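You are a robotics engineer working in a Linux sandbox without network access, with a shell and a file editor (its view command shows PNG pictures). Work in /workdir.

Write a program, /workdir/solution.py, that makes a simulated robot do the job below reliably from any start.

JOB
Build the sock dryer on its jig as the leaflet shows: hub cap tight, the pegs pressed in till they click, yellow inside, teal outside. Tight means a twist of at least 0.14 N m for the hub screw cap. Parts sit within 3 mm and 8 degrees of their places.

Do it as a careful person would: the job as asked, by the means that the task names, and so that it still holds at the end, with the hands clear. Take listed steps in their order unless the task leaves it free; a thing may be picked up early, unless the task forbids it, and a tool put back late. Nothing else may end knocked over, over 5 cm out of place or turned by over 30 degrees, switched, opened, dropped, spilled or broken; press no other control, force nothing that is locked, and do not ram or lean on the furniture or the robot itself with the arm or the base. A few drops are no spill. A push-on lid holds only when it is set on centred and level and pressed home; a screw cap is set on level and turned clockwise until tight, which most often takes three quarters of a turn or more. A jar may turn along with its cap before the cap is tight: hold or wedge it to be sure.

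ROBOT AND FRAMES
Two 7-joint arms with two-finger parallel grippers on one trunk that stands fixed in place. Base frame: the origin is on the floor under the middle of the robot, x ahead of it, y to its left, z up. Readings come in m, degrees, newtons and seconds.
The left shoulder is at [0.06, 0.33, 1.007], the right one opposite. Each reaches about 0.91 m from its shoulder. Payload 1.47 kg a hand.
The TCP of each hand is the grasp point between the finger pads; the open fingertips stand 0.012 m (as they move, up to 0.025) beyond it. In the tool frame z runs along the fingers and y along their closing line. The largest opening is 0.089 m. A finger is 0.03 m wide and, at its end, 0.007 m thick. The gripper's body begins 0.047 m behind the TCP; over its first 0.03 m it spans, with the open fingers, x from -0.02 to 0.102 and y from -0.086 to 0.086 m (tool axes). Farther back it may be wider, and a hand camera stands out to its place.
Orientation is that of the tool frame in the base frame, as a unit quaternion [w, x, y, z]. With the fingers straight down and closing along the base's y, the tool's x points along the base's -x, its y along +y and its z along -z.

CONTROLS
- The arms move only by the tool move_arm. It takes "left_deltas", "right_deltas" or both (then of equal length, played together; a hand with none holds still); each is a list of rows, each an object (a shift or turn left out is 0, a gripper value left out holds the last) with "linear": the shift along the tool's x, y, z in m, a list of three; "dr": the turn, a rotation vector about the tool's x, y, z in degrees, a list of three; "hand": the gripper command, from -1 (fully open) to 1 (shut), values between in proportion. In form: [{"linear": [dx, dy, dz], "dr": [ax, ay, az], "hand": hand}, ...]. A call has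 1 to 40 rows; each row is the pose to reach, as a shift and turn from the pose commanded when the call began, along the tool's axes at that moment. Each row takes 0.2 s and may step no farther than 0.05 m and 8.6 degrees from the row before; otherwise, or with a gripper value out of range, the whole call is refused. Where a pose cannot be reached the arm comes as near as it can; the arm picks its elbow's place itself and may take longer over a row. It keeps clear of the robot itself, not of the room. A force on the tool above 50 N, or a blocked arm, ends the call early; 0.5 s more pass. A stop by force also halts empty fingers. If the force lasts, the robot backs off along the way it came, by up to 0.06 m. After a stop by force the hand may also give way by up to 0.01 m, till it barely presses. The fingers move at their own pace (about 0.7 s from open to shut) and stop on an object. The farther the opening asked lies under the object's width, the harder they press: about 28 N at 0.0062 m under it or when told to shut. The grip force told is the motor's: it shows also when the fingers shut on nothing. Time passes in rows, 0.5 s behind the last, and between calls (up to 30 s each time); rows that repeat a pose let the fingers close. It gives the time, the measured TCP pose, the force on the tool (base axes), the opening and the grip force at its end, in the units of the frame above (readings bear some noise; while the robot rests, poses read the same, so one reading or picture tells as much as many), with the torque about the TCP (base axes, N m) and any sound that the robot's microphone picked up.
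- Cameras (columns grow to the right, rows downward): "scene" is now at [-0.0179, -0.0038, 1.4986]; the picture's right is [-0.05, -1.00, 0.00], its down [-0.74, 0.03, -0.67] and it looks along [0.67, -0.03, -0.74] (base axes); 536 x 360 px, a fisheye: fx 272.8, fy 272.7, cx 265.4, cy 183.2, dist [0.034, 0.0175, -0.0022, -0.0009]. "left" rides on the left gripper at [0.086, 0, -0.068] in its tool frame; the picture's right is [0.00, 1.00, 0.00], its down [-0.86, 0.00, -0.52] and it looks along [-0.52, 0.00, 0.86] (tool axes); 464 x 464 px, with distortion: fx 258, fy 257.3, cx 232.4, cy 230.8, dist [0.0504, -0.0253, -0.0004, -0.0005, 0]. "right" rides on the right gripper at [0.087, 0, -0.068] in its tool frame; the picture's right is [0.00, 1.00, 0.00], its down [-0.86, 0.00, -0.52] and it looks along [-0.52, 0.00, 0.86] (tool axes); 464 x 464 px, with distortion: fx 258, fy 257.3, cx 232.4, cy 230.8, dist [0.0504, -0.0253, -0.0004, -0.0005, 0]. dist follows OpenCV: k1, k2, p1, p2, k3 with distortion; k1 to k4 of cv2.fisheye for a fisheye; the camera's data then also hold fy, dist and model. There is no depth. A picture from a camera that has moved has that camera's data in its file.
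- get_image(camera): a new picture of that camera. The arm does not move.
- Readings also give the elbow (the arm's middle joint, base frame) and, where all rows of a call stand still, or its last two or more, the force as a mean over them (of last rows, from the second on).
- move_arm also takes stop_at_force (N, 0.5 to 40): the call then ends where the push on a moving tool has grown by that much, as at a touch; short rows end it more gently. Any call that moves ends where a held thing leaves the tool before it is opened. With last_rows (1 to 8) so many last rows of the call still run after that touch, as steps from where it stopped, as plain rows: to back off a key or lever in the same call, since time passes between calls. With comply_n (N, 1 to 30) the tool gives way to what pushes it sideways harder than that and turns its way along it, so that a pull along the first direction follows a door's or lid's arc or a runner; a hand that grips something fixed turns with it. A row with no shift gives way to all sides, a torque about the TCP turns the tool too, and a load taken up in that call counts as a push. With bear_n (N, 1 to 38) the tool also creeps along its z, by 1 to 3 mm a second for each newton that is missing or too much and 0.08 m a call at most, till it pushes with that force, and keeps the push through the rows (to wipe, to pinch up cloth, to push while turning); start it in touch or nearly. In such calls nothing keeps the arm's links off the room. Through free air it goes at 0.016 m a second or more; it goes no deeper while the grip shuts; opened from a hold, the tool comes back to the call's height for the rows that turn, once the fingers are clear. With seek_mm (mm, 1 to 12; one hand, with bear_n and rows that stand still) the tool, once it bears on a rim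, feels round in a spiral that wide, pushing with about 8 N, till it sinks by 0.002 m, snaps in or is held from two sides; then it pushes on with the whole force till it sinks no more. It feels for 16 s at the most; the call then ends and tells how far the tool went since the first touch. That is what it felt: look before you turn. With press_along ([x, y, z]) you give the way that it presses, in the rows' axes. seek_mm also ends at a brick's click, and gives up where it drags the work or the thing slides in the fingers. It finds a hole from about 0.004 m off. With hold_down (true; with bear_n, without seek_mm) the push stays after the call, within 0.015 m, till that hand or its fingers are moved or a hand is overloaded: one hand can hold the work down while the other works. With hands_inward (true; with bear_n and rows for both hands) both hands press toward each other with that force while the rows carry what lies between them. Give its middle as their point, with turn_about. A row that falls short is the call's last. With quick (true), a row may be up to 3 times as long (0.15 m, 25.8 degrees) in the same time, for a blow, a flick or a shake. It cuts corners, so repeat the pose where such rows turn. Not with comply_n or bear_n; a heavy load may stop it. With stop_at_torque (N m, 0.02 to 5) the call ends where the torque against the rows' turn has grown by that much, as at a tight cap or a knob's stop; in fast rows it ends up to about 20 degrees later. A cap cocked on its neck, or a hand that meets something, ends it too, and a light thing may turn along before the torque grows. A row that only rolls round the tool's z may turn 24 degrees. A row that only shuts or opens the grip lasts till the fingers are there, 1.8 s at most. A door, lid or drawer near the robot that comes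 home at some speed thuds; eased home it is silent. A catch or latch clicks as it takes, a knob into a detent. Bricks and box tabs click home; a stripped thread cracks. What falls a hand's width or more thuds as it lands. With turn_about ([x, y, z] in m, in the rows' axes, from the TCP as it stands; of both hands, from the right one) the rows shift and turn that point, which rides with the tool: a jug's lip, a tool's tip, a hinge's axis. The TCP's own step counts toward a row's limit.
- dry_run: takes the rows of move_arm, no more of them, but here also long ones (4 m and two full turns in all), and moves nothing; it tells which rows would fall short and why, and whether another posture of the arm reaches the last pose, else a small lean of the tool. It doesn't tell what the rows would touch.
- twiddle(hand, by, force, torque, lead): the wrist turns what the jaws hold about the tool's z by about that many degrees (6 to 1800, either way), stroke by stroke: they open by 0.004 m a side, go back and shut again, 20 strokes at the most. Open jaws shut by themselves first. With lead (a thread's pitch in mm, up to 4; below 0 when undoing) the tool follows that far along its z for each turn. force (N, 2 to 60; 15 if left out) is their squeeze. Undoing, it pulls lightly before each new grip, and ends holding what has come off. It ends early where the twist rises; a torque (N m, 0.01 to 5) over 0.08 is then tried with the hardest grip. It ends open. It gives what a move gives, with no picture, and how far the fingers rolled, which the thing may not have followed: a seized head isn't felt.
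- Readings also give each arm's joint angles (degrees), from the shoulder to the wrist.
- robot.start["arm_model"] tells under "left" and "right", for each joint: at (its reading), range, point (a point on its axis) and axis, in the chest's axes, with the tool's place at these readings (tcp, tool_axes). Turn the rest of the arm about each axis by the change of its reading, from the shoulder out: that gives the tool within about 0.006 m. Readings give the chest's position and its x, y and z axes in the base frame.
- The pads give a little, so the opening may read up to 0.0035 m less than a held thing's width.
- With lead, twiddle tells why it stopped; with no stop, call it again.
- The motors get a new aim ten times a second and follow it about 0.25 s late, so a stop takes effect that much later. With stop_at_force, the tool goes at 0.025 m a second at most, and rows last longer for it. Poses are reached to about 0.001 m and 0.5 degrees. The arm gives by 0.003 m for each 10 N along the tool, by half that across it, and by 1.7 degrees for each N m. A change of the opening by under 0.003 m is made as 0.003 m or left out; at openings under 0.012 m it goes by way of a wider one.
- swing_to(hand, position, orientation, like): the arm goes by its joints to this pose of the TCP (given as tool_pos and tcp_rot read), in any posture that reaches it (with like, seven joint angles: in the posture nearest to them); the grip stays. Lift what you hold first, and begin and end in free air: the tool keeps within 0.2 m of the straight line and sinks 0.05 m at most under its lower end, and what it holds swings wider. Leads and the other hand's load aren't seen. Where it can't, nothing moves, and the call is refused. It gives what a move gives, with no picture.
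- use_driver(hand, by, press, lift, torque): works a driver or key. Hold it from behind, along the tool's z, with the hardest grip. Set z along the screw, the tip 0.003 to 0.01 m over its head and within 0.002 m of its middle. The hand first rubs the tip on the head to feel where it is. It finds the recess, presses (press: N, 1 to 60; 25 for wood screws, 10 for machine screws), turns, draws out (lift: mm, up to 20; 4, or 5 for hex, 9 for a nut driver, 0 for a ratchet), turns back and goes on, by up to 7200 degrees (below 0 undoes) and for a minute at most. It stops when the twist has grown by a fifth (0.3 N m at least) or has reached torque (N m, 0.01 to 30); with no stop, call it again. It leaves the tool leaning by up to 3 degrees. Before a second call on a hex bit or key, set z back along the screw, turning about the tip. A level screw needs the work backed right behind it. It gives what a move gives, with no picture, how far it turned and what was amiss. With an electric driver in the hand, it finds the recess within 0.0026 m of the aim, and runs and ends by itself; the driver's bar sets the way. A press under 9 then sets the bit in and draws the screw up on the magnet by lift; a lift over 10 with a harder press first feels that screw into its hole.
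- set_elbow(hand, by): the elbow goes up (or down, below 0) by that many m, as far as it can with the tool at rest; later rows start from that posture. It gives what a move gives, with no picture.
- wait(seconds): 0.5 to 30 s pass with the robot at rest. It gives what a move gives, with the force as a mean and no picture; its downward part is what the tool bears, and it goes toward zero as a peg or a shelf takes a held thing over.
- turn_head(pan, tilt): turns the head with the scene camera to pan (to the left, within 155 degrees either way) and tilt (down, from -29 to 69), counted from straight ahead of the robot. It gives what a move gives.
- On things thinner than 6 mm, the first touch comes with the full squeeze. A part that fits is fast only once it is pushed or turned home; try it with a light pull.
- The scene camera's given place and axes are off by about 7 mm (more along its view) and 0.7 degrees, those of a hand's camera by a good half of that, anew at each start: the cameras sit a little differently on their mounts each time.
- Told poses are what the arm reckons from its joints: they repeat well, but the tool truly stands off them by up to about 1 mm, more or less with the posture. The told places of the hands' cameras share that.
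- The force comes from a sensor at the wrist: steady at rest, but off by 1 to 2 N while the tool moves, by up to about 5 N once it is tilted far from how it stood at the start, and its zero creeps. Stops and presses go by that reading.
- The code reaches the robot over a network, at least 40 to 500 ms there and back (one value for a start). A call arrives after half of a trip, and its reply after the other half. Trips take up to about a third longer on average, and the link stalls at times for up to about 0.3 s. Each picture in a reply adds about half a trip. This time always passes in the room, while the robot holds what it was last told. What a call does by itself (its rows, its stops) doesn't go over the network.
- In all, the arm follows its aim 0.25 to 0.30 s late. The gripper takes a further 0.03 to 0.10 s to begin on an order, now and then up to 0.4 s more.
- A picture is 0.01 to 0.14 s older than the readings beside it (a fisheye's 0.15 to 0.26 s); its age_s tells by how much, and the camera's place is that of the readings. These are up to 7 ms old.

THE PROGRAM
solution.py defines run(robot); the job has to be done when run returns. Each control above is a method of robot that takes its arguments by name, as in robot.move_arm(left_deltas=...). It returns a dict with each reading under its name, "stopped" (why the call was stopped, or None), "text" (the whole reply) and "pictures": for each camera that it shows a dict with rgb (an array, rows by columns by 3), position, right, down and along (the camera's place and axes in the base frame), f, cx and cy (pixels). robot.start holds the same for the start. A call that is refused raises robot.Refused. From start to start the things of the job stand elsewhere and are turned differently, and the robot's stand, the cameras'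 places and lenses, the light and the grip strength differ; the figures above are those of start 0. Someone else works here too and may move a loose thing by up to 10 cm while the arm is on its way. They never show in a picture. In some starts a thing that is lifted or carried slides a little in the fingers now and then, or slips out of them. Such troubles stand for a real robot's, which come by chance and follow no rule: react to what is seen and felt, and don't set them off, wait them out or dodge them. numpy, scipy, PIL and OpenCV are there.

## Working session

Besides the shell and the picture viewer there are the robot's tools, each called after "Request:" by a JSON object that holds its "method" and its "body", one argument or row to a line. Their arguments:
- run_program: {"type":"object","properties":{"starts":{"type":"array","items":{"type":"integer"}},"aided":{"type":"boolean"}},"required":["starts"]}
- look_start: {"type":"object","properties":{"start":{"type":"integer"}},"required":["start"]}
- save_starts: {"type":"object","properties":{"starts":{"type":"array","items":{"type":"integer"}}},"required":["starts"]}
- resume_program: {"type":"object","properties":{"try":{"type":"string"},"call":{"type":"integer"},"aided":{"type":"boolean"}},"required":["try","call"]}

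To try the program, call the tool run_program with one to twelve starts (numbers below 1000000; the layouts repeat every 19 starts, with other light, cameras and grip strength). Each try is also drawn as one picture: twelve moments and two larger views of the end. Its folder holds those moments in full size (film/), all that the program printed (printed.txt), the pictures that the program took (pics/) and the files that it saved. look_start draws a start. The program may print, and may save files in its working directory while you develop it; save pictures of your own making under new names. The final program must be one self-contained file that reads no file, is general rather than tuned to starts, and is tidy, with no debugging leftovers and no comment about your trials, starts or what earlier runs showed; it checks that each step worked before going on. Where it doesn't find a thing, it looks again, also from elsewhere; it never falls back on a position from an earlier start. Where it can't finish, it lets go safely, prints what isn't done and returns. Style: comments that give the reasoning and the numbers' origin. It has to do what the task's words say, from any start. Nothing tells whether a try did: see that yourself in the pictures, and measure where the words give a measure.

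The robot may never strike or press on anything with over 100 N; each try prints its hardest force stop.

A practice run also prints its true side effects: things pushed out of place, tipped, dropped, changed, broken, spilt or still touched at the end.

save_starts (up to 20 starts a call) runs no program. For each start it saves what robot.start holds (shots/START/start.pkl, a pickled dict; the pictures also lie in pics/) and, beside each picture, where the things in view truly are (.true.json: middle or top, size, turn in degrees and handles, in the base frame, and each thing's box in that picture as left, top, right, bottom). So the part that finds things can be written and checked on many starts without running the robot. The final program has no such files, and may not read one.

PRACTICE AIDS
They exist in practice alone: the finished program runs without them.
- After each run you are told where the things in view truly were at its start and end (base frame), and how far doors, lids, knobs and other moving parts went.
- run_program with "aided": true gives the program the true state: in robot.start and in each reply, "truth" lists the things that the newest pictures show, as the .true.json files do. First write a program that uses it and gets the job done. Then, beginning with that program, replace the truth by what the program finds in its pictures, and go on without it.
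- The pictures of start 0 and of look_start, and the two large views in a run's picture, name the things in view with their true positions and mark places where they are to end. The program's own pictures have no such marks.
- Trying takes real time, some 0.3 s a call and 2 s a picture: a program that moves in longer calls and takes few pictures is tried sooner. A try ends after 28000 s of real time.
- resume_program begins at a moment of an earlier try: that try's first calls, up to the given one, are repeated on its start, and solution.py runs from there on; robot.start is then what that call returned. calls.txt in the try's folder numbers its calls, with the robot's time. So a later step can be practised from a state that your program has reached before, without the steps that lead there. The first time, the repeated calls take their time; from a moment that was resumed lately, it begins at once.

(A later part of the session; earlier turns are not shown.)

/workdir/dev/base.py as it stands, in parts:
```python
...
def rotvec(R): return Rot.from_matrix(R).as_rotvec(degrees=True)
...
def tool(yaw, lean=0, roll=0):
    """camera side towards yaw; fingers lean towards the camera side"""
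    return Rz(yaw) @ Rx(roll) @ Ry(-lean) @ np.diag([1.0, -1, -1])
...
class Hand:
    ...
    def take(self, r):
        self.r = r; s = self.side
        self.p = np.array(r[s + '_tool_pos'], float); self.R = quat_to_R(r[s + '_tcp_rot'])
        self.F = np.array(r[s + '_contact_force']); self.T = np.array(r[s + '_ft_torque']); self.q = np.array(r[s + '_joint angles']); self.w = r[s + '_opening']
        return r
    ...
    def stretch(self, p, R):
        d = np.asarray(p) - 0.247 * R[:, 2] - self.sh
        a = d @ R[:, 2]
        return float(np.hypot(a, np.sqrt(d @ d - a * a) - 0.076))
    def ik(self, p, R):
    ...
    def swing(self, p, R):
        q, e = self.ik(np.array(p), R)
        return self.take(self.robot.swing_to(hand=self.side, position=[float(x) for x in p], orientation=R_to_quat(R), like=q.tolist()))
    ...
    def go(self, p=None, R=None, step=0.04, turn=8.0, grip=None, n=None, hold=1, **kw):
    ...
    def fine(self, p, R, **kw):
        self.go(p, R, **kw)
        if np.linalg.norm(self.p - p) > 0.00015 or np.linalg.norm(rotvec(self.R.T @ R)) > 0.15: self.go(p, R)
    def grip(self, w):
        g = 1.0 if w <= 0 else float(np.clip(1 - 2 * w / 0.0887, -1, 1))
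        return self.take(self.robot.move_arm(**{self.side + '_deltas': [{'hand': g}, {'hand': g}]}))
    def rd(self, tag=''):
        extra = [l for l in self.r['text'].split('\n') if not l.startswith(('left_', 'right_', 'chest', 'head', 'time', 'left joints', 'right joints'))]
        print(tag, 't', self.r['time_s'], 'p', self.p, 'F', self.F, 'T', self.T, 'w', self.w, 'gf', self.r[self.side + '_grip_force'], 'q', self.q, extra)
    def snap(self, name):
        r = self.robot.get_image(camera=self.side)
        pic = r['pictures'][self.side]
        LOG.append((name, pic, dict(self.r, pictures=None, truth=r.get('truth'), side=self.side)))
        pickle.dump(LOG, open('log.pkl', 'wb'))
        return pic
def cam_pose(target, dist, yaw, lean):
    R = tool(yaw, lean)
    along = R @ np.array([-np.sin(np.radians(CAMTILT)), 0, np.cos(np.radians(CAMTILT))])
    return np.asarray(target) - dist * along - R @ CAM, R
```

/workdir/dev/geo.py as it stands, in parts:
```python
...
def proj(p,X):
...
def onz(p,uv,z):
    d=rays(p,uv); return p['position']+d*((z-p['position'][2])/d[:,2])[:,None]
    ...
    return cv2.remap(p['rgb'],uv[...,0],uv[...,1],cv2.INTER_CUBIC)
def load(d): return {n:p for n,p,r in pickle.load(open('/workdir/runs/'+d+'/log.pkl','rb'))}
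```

View /tmp/v.png

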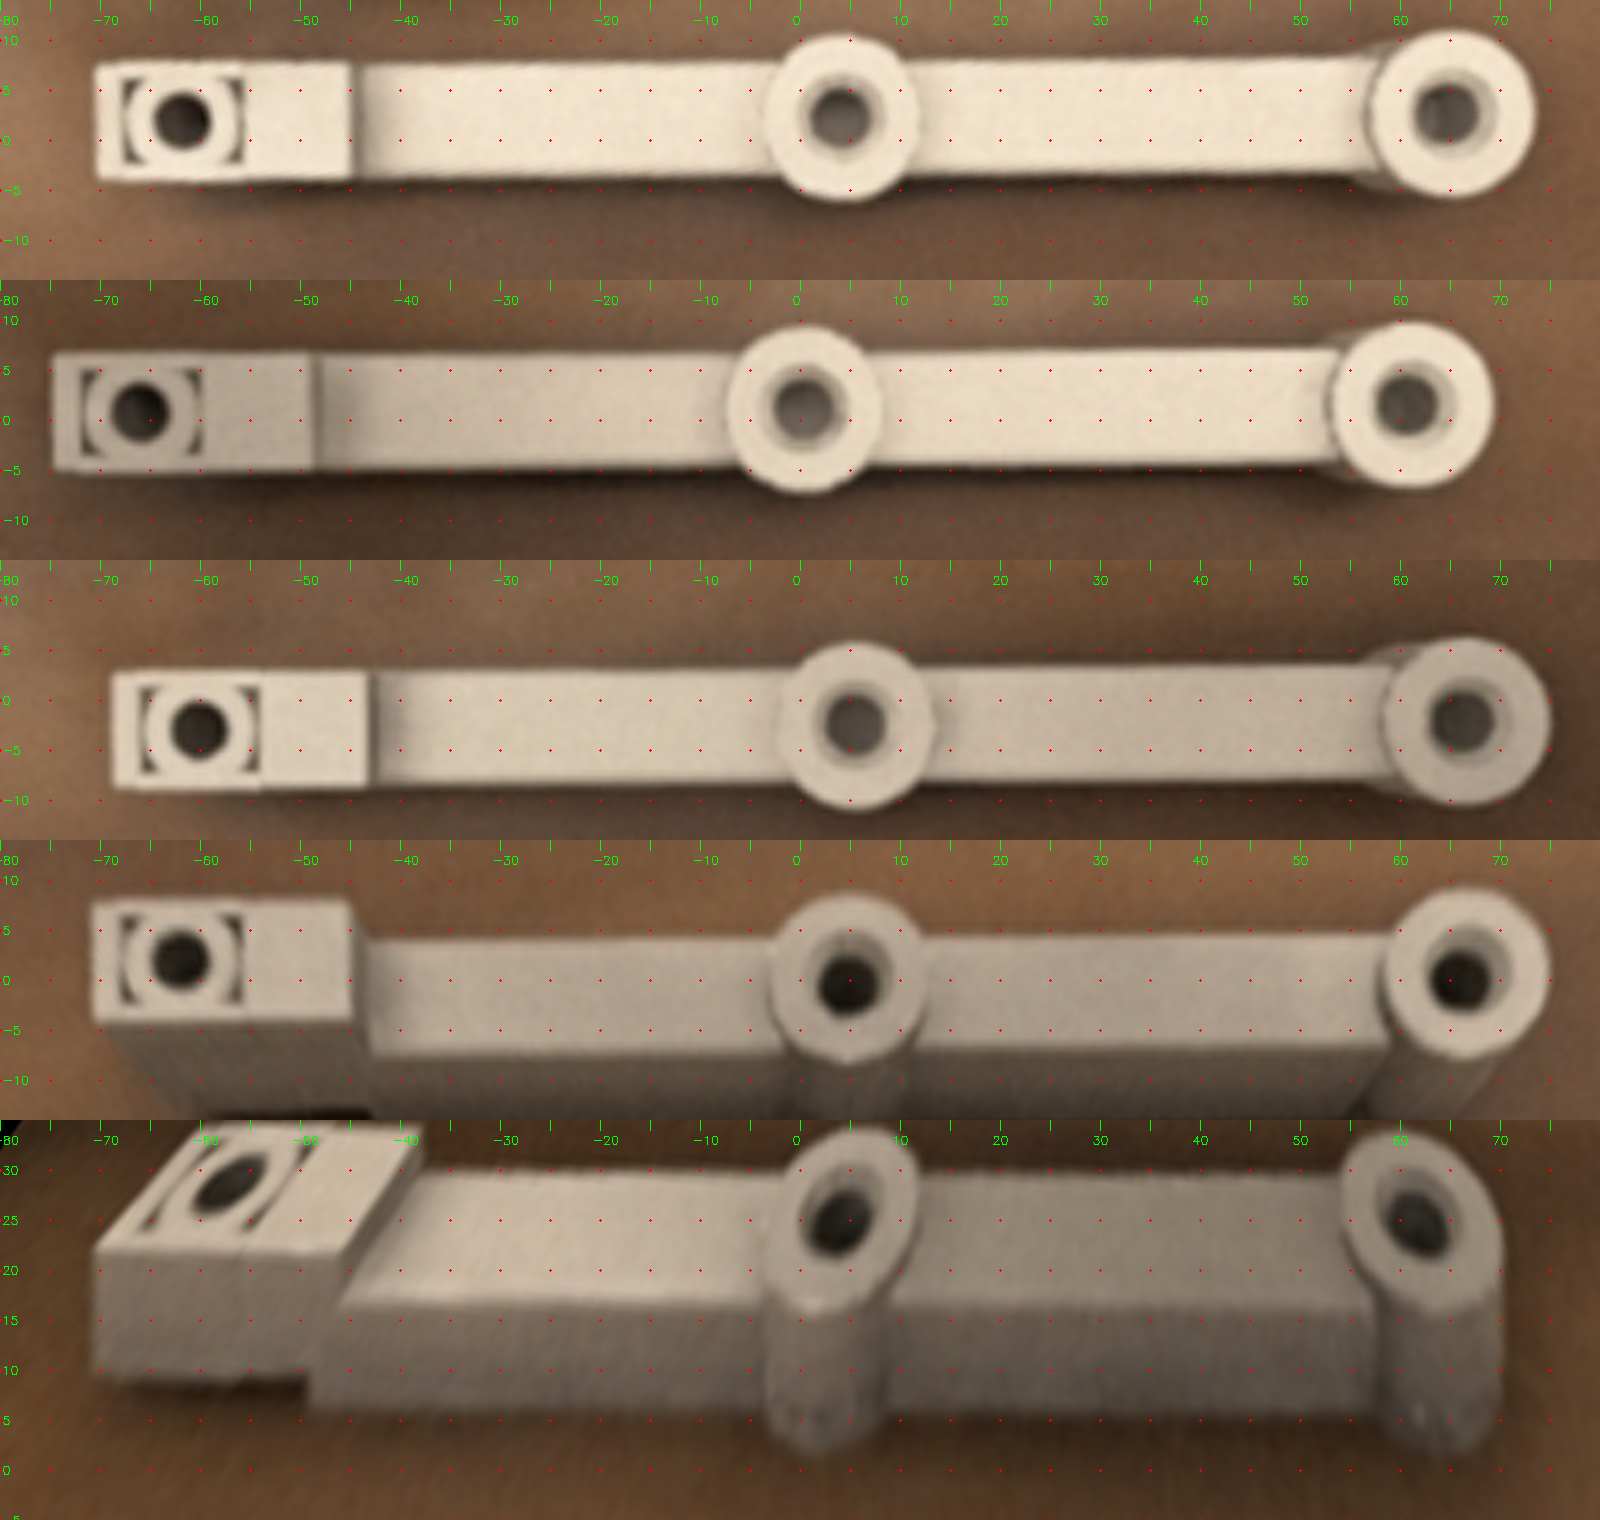

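View /tmp/v2.png

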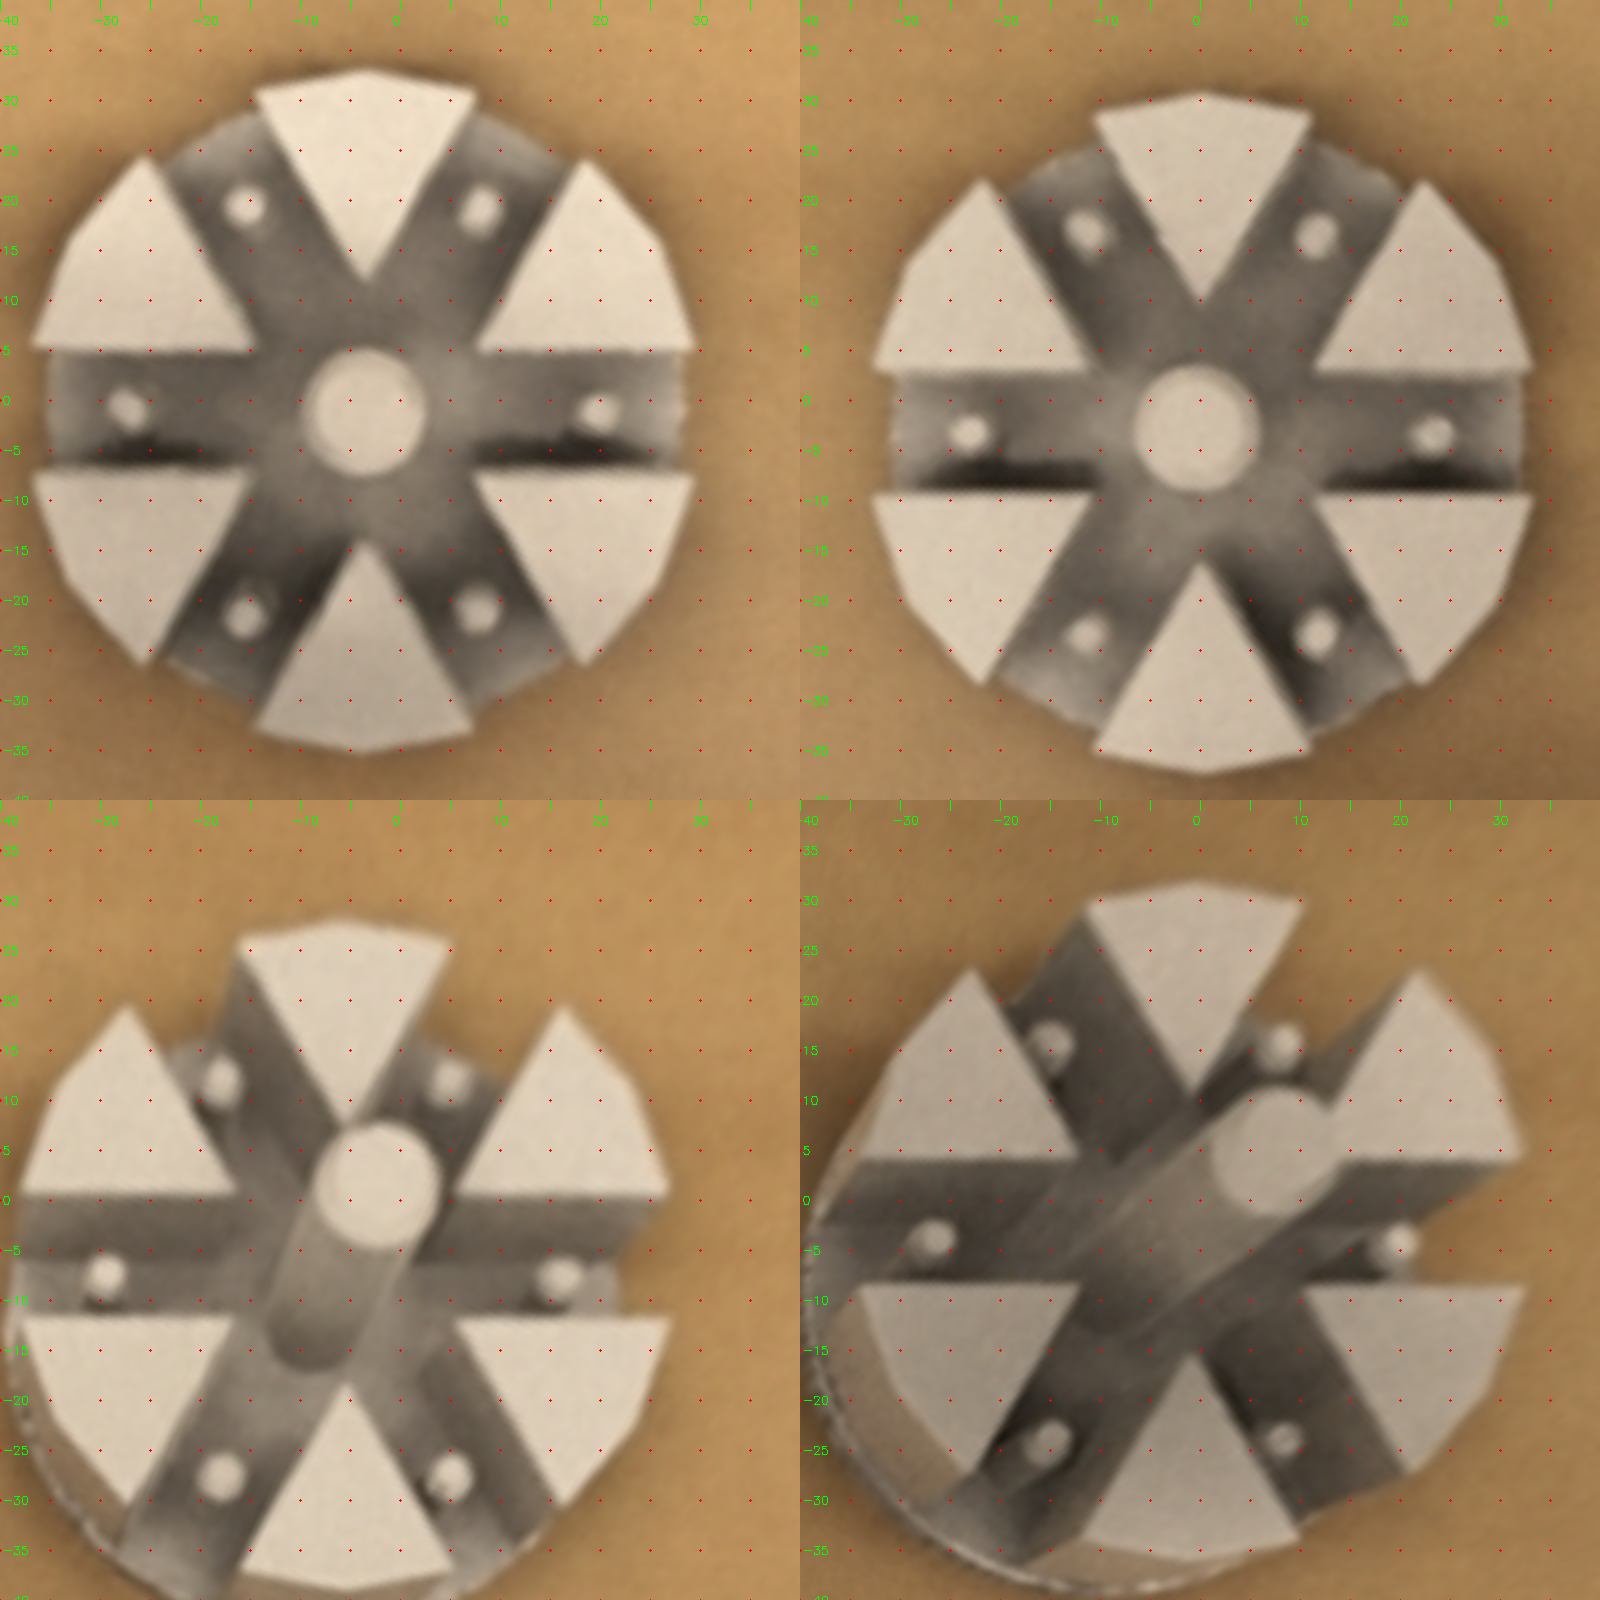

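```bash
cd /workdir/dev; cat > m3.py <<'EOF'
from geo import *
np.set_printoptions(precision=3,suppress=True)
ims=[]
for s in range(19):
    st=pickle.load(open(f'../shots/{s}/start.pkl','rb')); p=st['pictures']['scene']
    a=np.radians(45 if s==6 else 0); R=np.array([[np.cos(a),-np.sin(a),0],[np.sin(a),np.cos(a),0],[0,0,1]])
    rgb=p['rgb'].astype(float); m=((rgb[...,1]>1.25*rgb[...,0]+5)&(rgb[...,2]>1.2*rgb[...,0]+5)).astype(np.uint8)
    n,lab,stats,c=cv2.connectedComponentsWithStats(m)
    X=onz(p,c[1:],0.74)@R
    out=[(x[:2],int(k)) for x,k in zip(X,stats[1:,4]) if -0.24<x[1]<0.1 and 0.6<x[0]<1.0 and k>8]
    print(s,out)
    g=np.arange(-0.2,0.2,0.0012)
    P=np.stack([0.71-g[:,None]+0*g[None],0.03-g[None]+0*g[:,None],np.full((len(g),len(g)),0.82)],-1)@R.T
    uv=proj(p,P).astype(np.float32); ims.append(cv2.remap(p['rgb'],uv[...,0],uv[...,1],cv2.INTER_CUBIC))
ims.append(ims[0]*0)
cv2.imwrite('/tmp/v.png',np.vstack([np.hstack(ims[i*5:i*5+5]) for i in range(4)])[...,::-1])
EOF
python3 m3.py
cat > e4.py <<'EOF'
def run(robot):
    L, Rr = Hand(robot, 'left'), Hand(robot, 'right')
    L.swing([0.45, 0.35, 1.0], tool(0, 20))
    Rr.take(L.r); Rr.swing([0.55, -0.3, 0.98], tool(0, 20))
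    rack = np.array([0.685, -0.27, 0.77])
    for i, (d, yaw, lean) in enumerate([(0.25, 0, 31), (0.22, 60, 31), (0.22, -60, 31)]):
        p, R = cam_pose(rack, d, yaw, lean)
        Rr.go(p, R, hold=3); Rr.snap('rack%d' % i)
    cap = np.array([0.885, -0.151, 0.74])
    for i, (d, yaw, lean) in enumerate([(0.25, 12, 55), (0.2, 12, 60)]):
        p, R = cam_pose(cap, d, yaw, lean); print(Rr.stretch(p, R))
        Rr.go(p, R, hold=3); Rr.snap('cap%d' % i)
    for k, (y, lean) in enumerate([(-0.228, 45), (-0.27, 20)]):
        G = np.array([0.604, y, 0.785]); R = tool(0, lean); p = G - 0.012 * R[:, 2]
        Rr.go(p + [0, 0, 0.08], R, grip=0.35); Rr.fine(p + [0, 0, 0.05], R); Rr.snap('above%d' % k)
        Rr.go(p, R, step=0.005, stop_at_force=4); Rr.rd('down'); Rr.fine(p, R); Rr.snap('around%d' % k)
        Rr.grip(0); Rr.rd('grip'); Rr.snap('grip%d' % k)
        Rr.go(p + [0, 0, 0.005], R, step=0.002); Rr.rd('lift5')
        Rr.go(p + [0, 0, 0.02], R, step=0.004); Rr.rd('lift'); Rr.snap('lift%d' % k)
        Rr.go(p + [0, 0, 0.10], R); Rr.snap('high%d' % k)
        if k == 0:
            G2 = np.array([0.55, -0.05, 0.98]); R2 = tool(0, lean)
            Rr.go(G2 - 0.012 * R2[:, 2], R2, hold=3); Rr.snap('shown')
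            L.take(Rr.r)
            for i, (d, yaw, ln) in enumerate([(0.17, 90, -45), (0.16, 90, -55)]):
                pp, RR = cam_pose(G2 - [0, 0, 0.02], d, yaw, ln); print(pp, L.stretch(pp, RR))
            for i, (d, yaw, ln) in enumerate([(0.19, -90, 100), (0.17, -90, 118)]):
                pp, RR = cam_pose(G2 - [0, 0, 0.02], d, yaw, ln); print(pp, L.stretch(pp, RR), L.ik(pp, RR))
                L.go(pp + [0, 0.05, 0], RR); L.go(pp, RR, hold=3); L.rd('side'); L.snap('side%d' % i)
            L.go(pp + [0, 0.1, 0], RR); L.go([0.45, 0.35, 1.0], tool(0, 20)); Rr.take(L.r)
            Rr.go(p + [0, 0, 0.10], R)
        Rr.fine(p + [0, 0, 0.02], R)
        Rr.go(p + [0, 0, -0.003], R, step=0.002, stop_at_force=4); Rr.rd('back')
        Rr.grip(0.03); Rr.go(p + [0, 0, 0.08], R)
    print([t for t in Rr.r['truth'] if 'yellow' in t['name']])
EOF
cat base.py e4.py > ../solution.py
```

```text
0 [(array([ 0.863, -0.139]), 58), (array([ 0.785, -0.229]), 10)]
1 [(array([ 0.88 , -0.199]), 72)]
2 [(array([ 0.848, -0.184]), 78)]
3 [(array([ 0.911, -0.185]), 80)]
4 [(array([ 0.849, -0.158]), 50), (array([ 0.746, -0.24 ]), 17)]
5 [(array([ 0.851, -0.147]), 22), (array([ 0.776, -0.236]), 32)]
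6 [(array([ 0.835, -0.188]), 83), (array([ 0.791, -0.221]), 11), (array([ 0.734, -0.221]), 15)]
7 [(array([ 0.899, -0.168]), 79)]
8 [(array([ 0.807, -0.218]), 34)]
9 [(array([ 0.868, -0.176]), 94), (array([ 0.848, -0.238]), 28)]
10 [(array([ 0.841, -0.166]), 18)]
11 [(array([ 0.819, -0.168]), 74), (array([ 0.777, -0.235]), 32)]
12 [(array([ 0.873, -0.198]), 87)]
13 [(array([ 0.805, -0.151]), 19), (array([ 0.765, -0.226]), 21)]
14 [(array([ 0.839, -0.191]), 85)]
15 [(array([ 0.795, -0.229]), 11)]
16 [(array([ 0.893, -0.131]), 74), (array([ 0.788, -0.221]), 24)]
17 [(array([ 0.8  , -0.214]), 117)]
18 [(array([ 0.889, -0.137]), 33), (array([ 0.79 , -0.233]), 40)]
```

View /tmp/v.png

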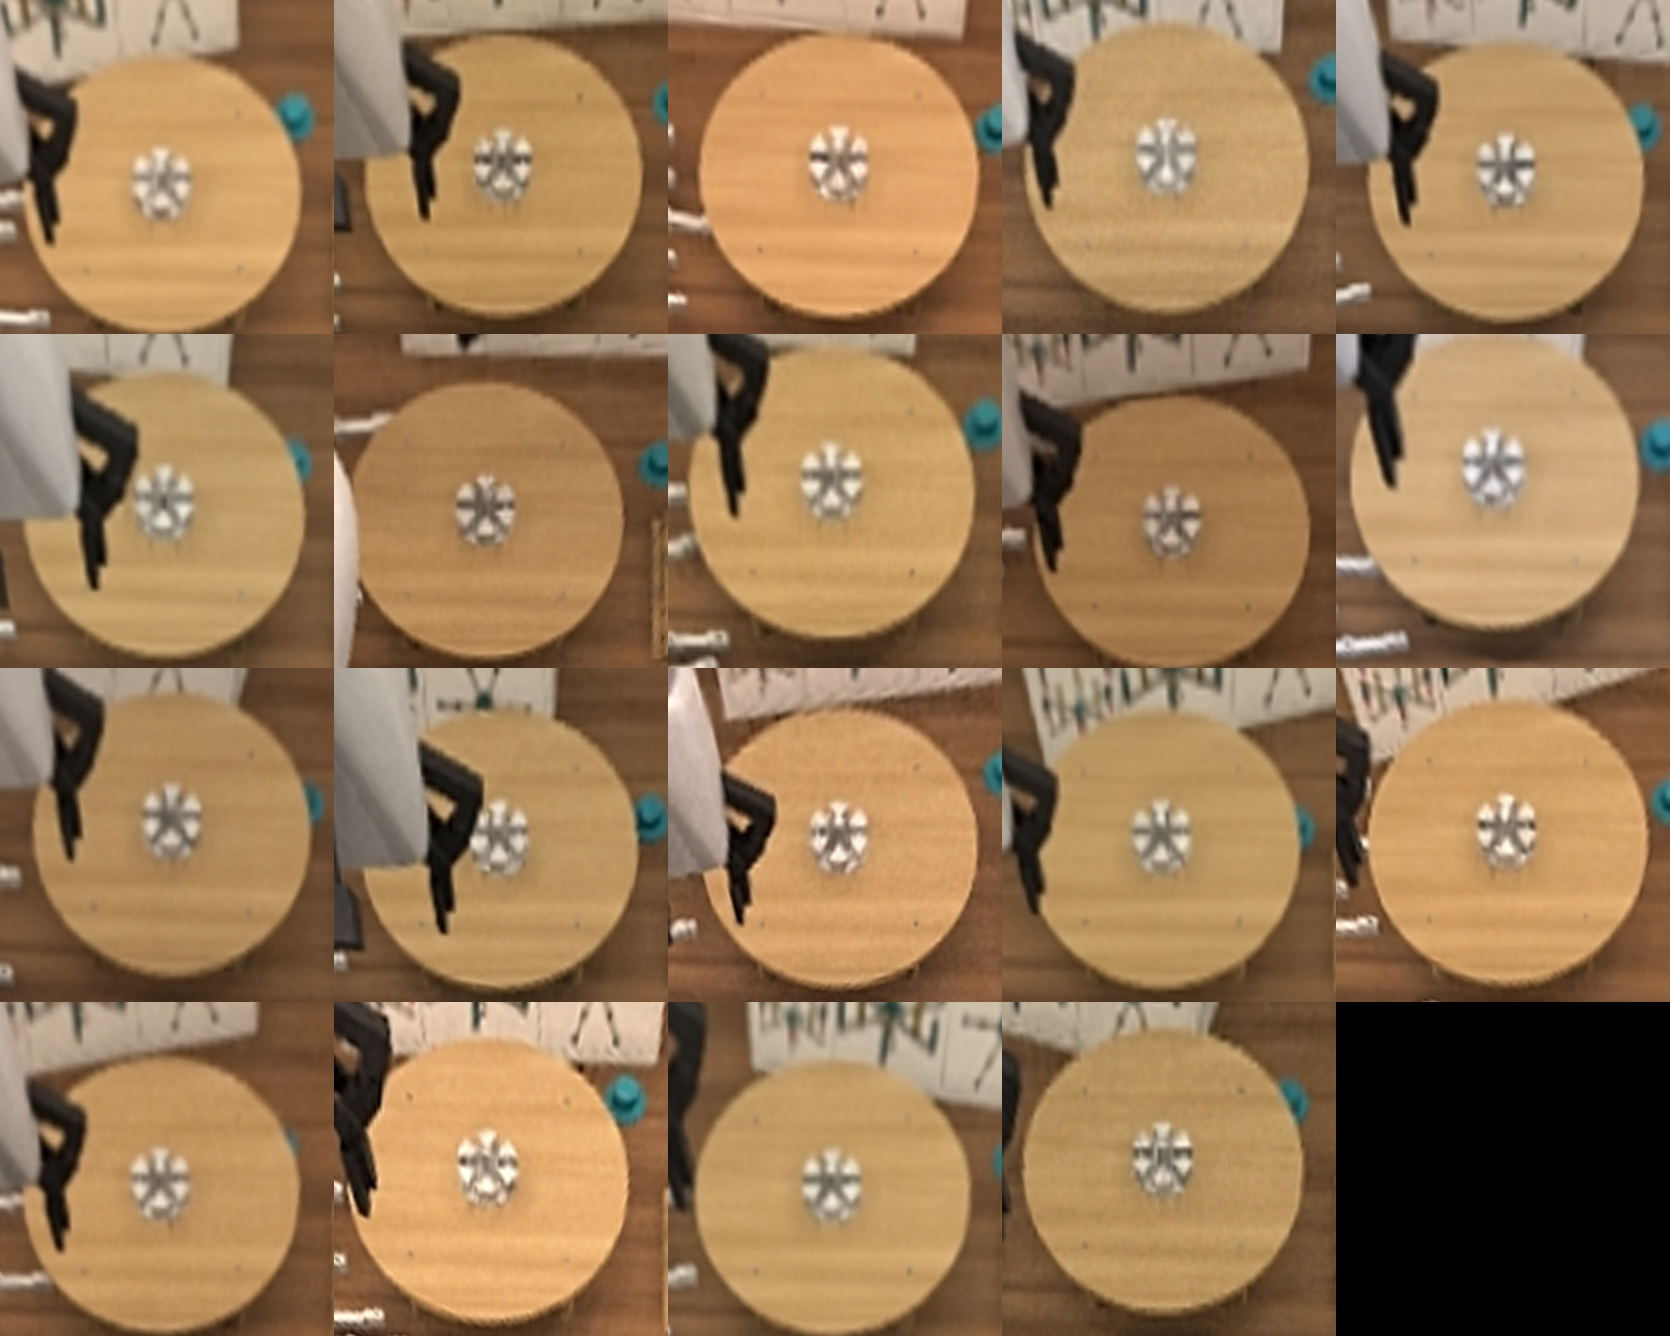

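Request:
{"method": "run_program", "body": {
  "starts": [0],
  "aided": true
}}

```text
start 0: the program ran to its end; ended at 126 s after 66 calls; force stops 0; side effects: none; picture: runs/005_start0/film.png
truly, at the start (base frame, m): sock dryer arm middle [0.555, 0.327, 0.739], turned 78.0 degrees; sock dryer arm middle [0.614, 0.26, 0.739], turned 85.0 degrees; sock dryer arm middle [0.663, 0.357, 0.739], turned 92.0 degrees; sock dryer arm middle [0.729, 0.306, 0.739], turned 90.0 degrees; sock dryer arm middle [0.775, 0.288, 0.739], turned 86.0 degrees; sock dryer arm middle [0.831, 0.285, 0.739], turned 77.0 degrees; yellow sock peg middle [0.604, -0.228, 0.767], turned 0.0 degrees; teal sock peg middle [0.712, -0.228, 0.767], turned 0.0 degrees; yellow sock peg middle [0.604, -0.27, 0.767], turned 0.0 degrees; teal sock peg middle [0.712, -0.27, 0.767], turned 0.0 degrees; yellow sock peg middle [0.604, -0.312, 0.767], turned 0.0 degrees; teal sock peg middle [0.712, -0.312, 0.767], turned 0.0 degrees; yellow sock peg middle [0.658, -0.228, 0.767], turned 0.0 degrees; teal sock peg middle [0.766, -0.228, 0.767], turned 0.0 degrees; yellow sock peg middle [0.658, -0.27, 0.767], turned 0.0 degrees; teal sock peg middle [0.766, -0.27, 0.767], turned 0.0 degrees
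truly, at the end (base frame, m): sock dryer arm middle [0.555, 0.327, 0.739], turned 78.0 degrees; sock dryer arm middle [0.614, 0.26, 0.739], turned 85.0 degrees; sock dryer arm middle [0.663, 0.357, 0.739], turned 92.0 degrees; sock dryer arm middle [0.729, 0.306, 0.739], turned 90.0 degrees; sock dryer arm middle [0.775, 0.288, 0.739], turned 86.0 degrees; sock dryer arm middle [0.831, 0.285, 0.739], turned 77.0 degrees; yellow sock peg middle [0.605, -0.227, 0.767], turned 0.0 degrees; teal sock peg middle [0.712, -0.228, 0.767], turned 0.0 degrees; yellow sock peg middle [0.604, -0.27, 0.767], turned -1.0 degrees; teal sock peg middle [0.712, -0.27, 0.767], turned 0.0 degrees; yellow sock peg middle [0.604, -0.312, 0.767], turned 0.0 degrees; teal sock peg middle [0.712, -0.312, 0.767], turned 0.0 degrees; yellow sock peg middle [0.658, -0.228, 0.767], turned 0.0 degrees; teal sock peg middle [0.766, -0.228, 0.767], turned 0.0 degrees; yellow sock peg middle [0.658, -0.27, 0.767], turned 0.0 degrees; teal sock peg middle [0.766, -0.27, 0.767], turned 0.0 degrees
 71.5 p [0.55   0.0189 0.9248] F [ 1.5  2.5 -1.4] T [-0.01 -0.1  -0.2 ] w 0.0887 gf 0.1 q [  14.7   50.2   -8.1  107.7  113.2  117.6 -153.8] []
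  go right [ 0.5955 -0.228   0.7905] stopped stopped in row 13 (right hand): the force on the tool changed by as mu err 0.0031 stretch 0.3324
back t 91.0 p [ 0.5961 -0.2275  0.7935] F [-0.2 -0.2  0.4] T [-0.01  0.01 -0.01] w 0.0119 gf 28.1 q [ 59.5  40.5 -51.9 140.7 -21.  -34.5  49.8] ["stopped in row 13 (right hand): the force on the tool changed by as much as was asked; the commanded pose now lies on the row's line, as far along as the tool got"]
down t 103.2 p [ 0.6002 -0.2699  0.7959] F [ 0.1 -0.3  0.2] T [0.04 0.01 0.  ] w 0.0299 gf 0.0 q [ 13.3  20.8  -6.7 130.   -2.6   9.3  10.1] []
grip t 108.5 p [ 0.5992 -0.2698  0.796 ] F [0.1 0.3 0.2] T [-0.04  0.02 -0.02] w 0.0119 gf 28.1 q [ 12.6  20.7  -5.9 129.8  -2.3  10.1   9.2] []
lift5 t 111.0 p [ 0.5997 -0.2699  0.8006] F [-2.4 -0.6  0.1] T [0.01 0.15 0.  ] w 0.0119 gf 27.4 q [ 13.3  20.1  -6.7 129.8  -2.6  10.6  10.1] []
lift t 113.1 p [ 0.6004 -0.2699  0.8175] F [ 0.  -0.1 -0.1] T [0.02 0.   0.  ] w 0.0119 gf 28.1 q [ 12.6  17.7  -5.9 130.   -1.9  12.3   9.2] []
  go right [ 0.5999 -0.27    0.7933] stopped stopped in row 8 (right hand): the force on the tool changed by as muc err 0.0115 stretch 0.3879
back t 122.2 p [ 0.5997 -0.2698  0.8048] F [ 0.1  0.  -0.1] T [-0.01  0.02  0.  ] w 0.0119 gf 28.1 q [ 13.   19.4  -6.3 130.   -2.5  10.9  10. ] ["stopped in row 8 (right hand): the force on the tool changed by as much as was asked; the commanded pose now lies on the row's line, as far along as the tool got"]
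[{'name': 'yellow sock peg', 'centre': [0.605, -0.227, 0.767], 'size': [0.016, 0.013, 0.065], 'yaw': 0.0, 'tilt': 0, 'foot_top_z': [0.735, 0.8]}, {'name': 'yellow sock peg', 'centre': [0.604, -0.27, 0.767], 'size': [0.016, 0.013, 0.065], 'yaw': -1.0, 'tilt': 0, 'foot_top_z': [0.735, 0.8]}, {'name': 'yellow sock peg', 'centre': [0.604, -0.312, 0.767], 'size': [0.016, 0.013, 0.065], 'yaw': 0.0, 'tilt': 0, 'foot_top_z': [0.735, 0.8]}, {'name': 'yellow sock peg', 'centre': [0.658, -0.228, 0.767], 'size': [0.016, 0.013, 0.065], 'yaw': 0.0, 'tilt': 0, 'foot_top_z': [0.735, 0.8]}, {'name': 'yellow sock peg', 'centre': [0.658, -0.27, 0.767], 'size': [0.016, 0.013, 0.065], 'yaw': 0.0, 'tilt': 0, 'foot_top_z': [0.735, 0.8]}, {'name': 'yellow sock peg', 'centre': [0.658, -0.312, 0.767], 'size': [0.016, 0.013, 0.065], 'yaw': 0.0, 'tilt': 0, 'foot_top_z': [0.735, 0.8]}]
```

```bash
cd /workdir; head -14 runs/005_start0/printed.txt | cut -c1-260; cat > dev/crop.py <<'EOF'
import sys,pickle,cv2,numpy as np
# crop.py run scale x0 y0 x1 y1 cols names...   (coordinates in the picture turned by 180 deg)
log=pickle.load(open('/workdir/runs/'+sys.argv[1]+'/log.pkl','rb'))
sc=float(sys.argv[2]); x0,y0,x1,y1,w=map(int,sys.argv[3:8]); names=sys.argv[8:]
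ims=[]
for n,p,r in log:
    if not names or n in names:
        im=cv2.resize(p['rgb'][::-1,::-1,::-1][y0:y1,x0:x1].copy(),None,fx=sc,fy=sc,interpolation=cv2.INTER_CUBIC)
        cv2.putText(im,n,(5,20),0,0.6,(0,255,0),2); ims.append(im)
while len(ims)%w: ims.append(ims[0]*0)
cv2.imwrite('/tmp/v.png',np.vstack([np.hstack(ims[i:i+w]) for i in range(0,len(ims),w)]))
EOF
python3 dev/crop.py 005_start0 2 120 60 340 330 4 rack0 cap1 above0 grip0 high0 side0 side1 high1
```

```text
0.5075931463497086
0.530735451154681
  go right [ 0.8056 -0.1679  0.8063] stopped  err 0.0082 stretch 0.5307
  go right [ 0.5955 -0.228   0.8735] stopped  err 0.0074 stretch 0.3197
down t 40.8 p [ 0.5957 -0.2277  0.7934] F [0.2 0.  0.2] T [0.   0.04 0.  ] w 0.0292 gf 0.1 q [ 59.8  40.7 -52.2 140.8 -20.9 -34.5  50. ] []
grip t 46.3 p [ 0.5956 -0.2285  0.7936] F [0.3 0.  0. ] T [ 0.    0.04 -0.01] w 0.0119 gf 27.8 q [ 59.2  40.6 -52.  140.8 -21.6 -35.   49.8] []
lift5 t 48.9 p [ 0.5955 -0.2278  0.7981] F [0.1 0.1 0.3] T [-0.02  0.04 -0.02] w 0.0119 gf 27.7 q [ 60.1  39.6 -52.6 141.1 -21.2 -33.8  49.6] []
lift t 50.9 p [ 0.5953 -0.2277  0.8138] F [0.1 0.  0.1] T [-0.01  0.02 -0.01] w 0.0119 gf 27.8 q [ 61.3  36.1 -54.2 141.8 -22.1 -31.4  48.4] []
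[0.55   0.0059 1.0141] 0.467631301283445
[0.55   0.0045 1.0029] 0.4477096342382779
[0.55   0.0455 0.955 ] 0.4249147803370246 (array([  5.6144,  62.4184,   0.0551,  85.0432, -79.8976, -95.    ,  32.5293]), 0.0021230153300290013)
side t 66.9 p [0.5494 0.0453 0.9548] F [ 1.2  1.  -1.3] T [-0.16 -0.03 -0.18] w 0.0887 gf 0.1 q [  18.7   33.9  -16.8  115.5  104.2  103.8 -146.7] []
[0.55   0.0193 0.9246] 0.46068364937267015 (array([  6.436 ,  49.9392,   1.211 , 107.2281, 107.5454, 112.1103, 175.    ]), 0.10277676672888436)
side t 71.5 p [0.55   0.0189 0.9248] F [ 1.5  2.5 -1.4] T [-0.01 -0.1  -0.2 ] w 0.0887 gf 0.1 q [  14.7   50.2   -8.1  107.7  113.2  117.6 -153.8] []
```

View /tmp/v.png

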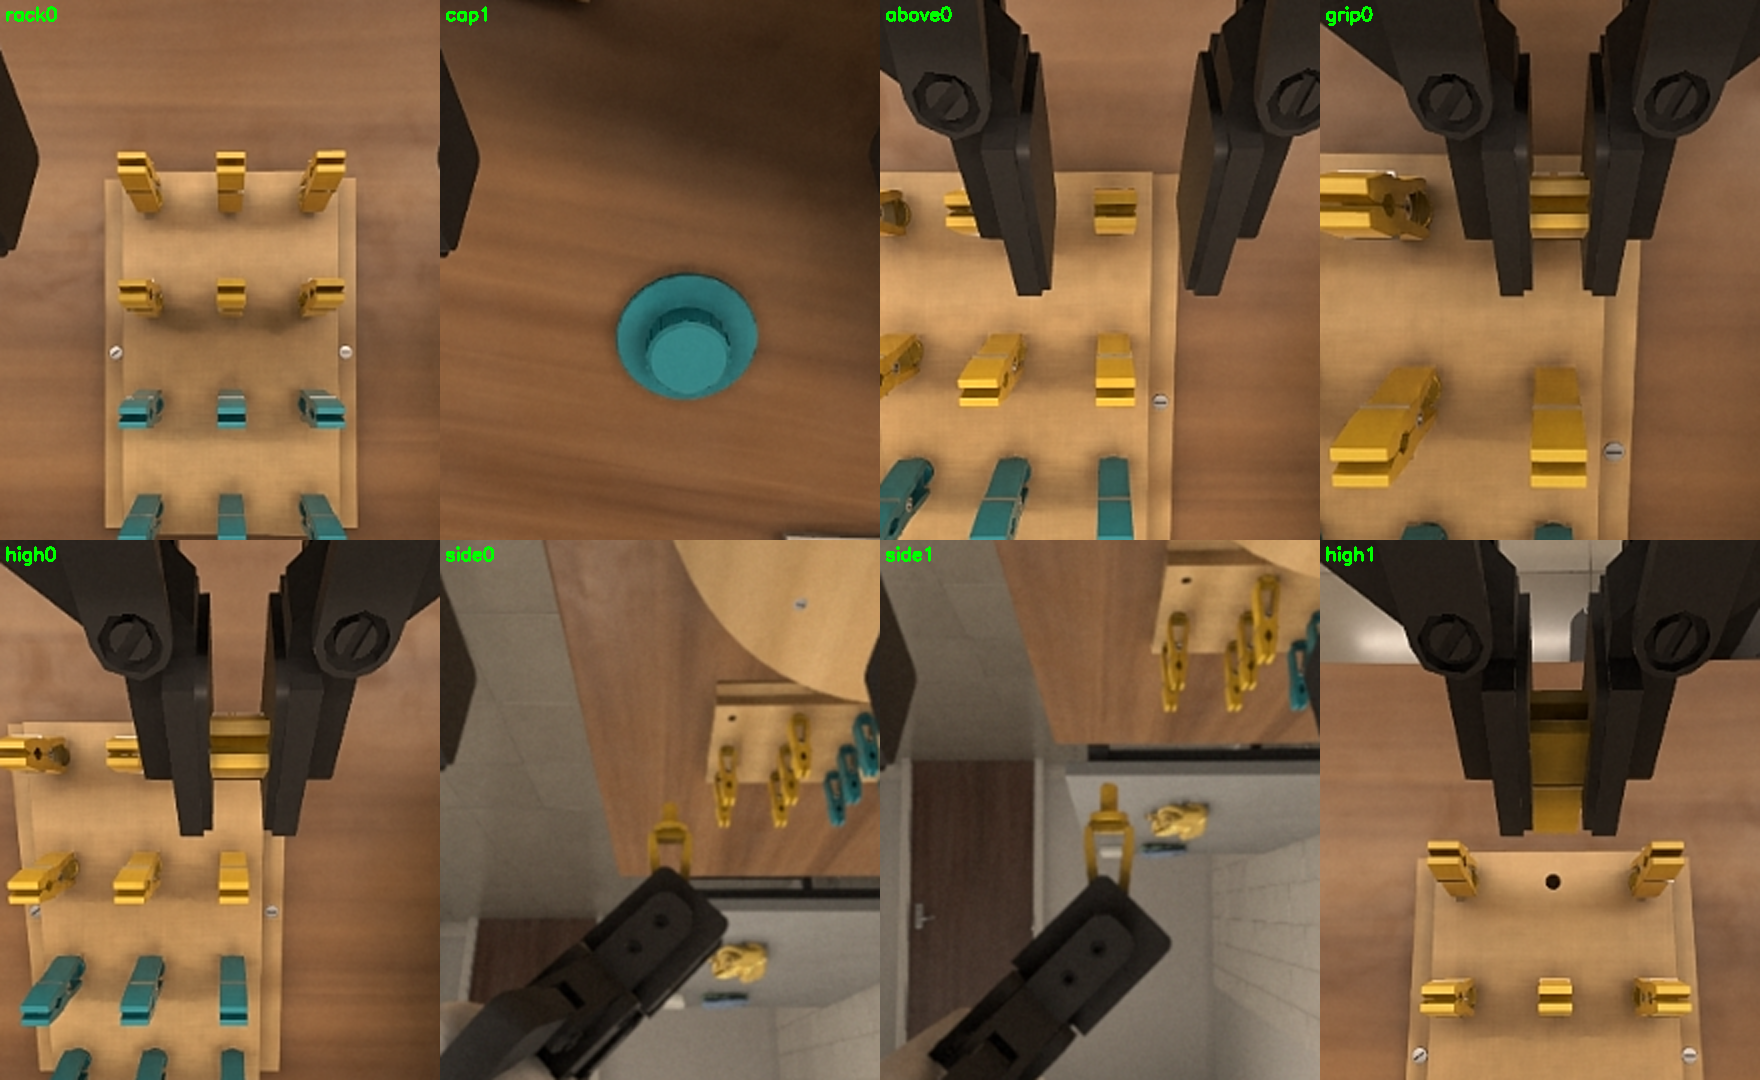

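```bash
cd /workdir/dev; cat > e5.py <<'EOF'
def run(robot):
    L, Rr = Hand(robot, 'left'), Hand(robot, 'right')
    L.swing([0.45, 0.35, 1.0], tool(0, 20))
    Rr.take(L.r); Rr.swing([0.55, -0.3, 0.98], tool(0, 20))
    def pr(tag, p, R): print('%-8s t %.1f' % (tag, Rr.r['time_s']), np.round((Rr.p - p) * 1000, 1), np.round(rotvec(Rr.R @ R.T), 2), Rr.q)
    def mv(d, n=1, hold=0, **kw):
        rows = [dict({'linear': (Rr.R.T @ np.array(d) * (i + 1) / n).tolist()}, **kw) for i in range(n)]
        Rr.take(robot.move_arm(right_deltas=rows + rows[-1:] * hold))
    for p, R in [(np.array([0.6, -0.27, 0.9]), tool(0, 20)), (np.array([0.78, 0.07, 0.9]), tool(30, 45))]:
        Rr.go(p, R, hold=0); pr('go', p, R)
        for i in range(3): Rr.take(robot.wait(seconds=0.5)); pr('wait', p, R)
        for i in range(2): mv([0, 0, 0]); pr('zero', p, R)
        for i in range(4): mv([0.0002, 0, 0]); pr('+x.2', p, R)
        for i in range(4): mv([-0.0002, 0, 0]); pr('-x.2', p, R)
        for i in range(3): mv([0, 0.0003, 0]); pr('+y.3', p, R)
        for i in range(3): mv([0, -0.0003, 0]); pr('-y.3', p, R)
        for i in range(3): mv([0, 0, -0.005], 3); pr('-z5', p, R)
        mv([0, 0, 0], hand=1); pr('shut', p, R)
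        mv([0, 0, 0], hand=0.3); pr('open', p, R)
        mv([0, 0, 0.015], 3); pr('+z15', p, R)
        mv([0, 0, -0.015], 3, 3); pr('-z15h', p, R)
        mv([0, 0, 0.015], 3, 3); pr('+z15h', p, R)
EOF
cat base.py e5.py > ../solution.py
```

```text
(no output)
```

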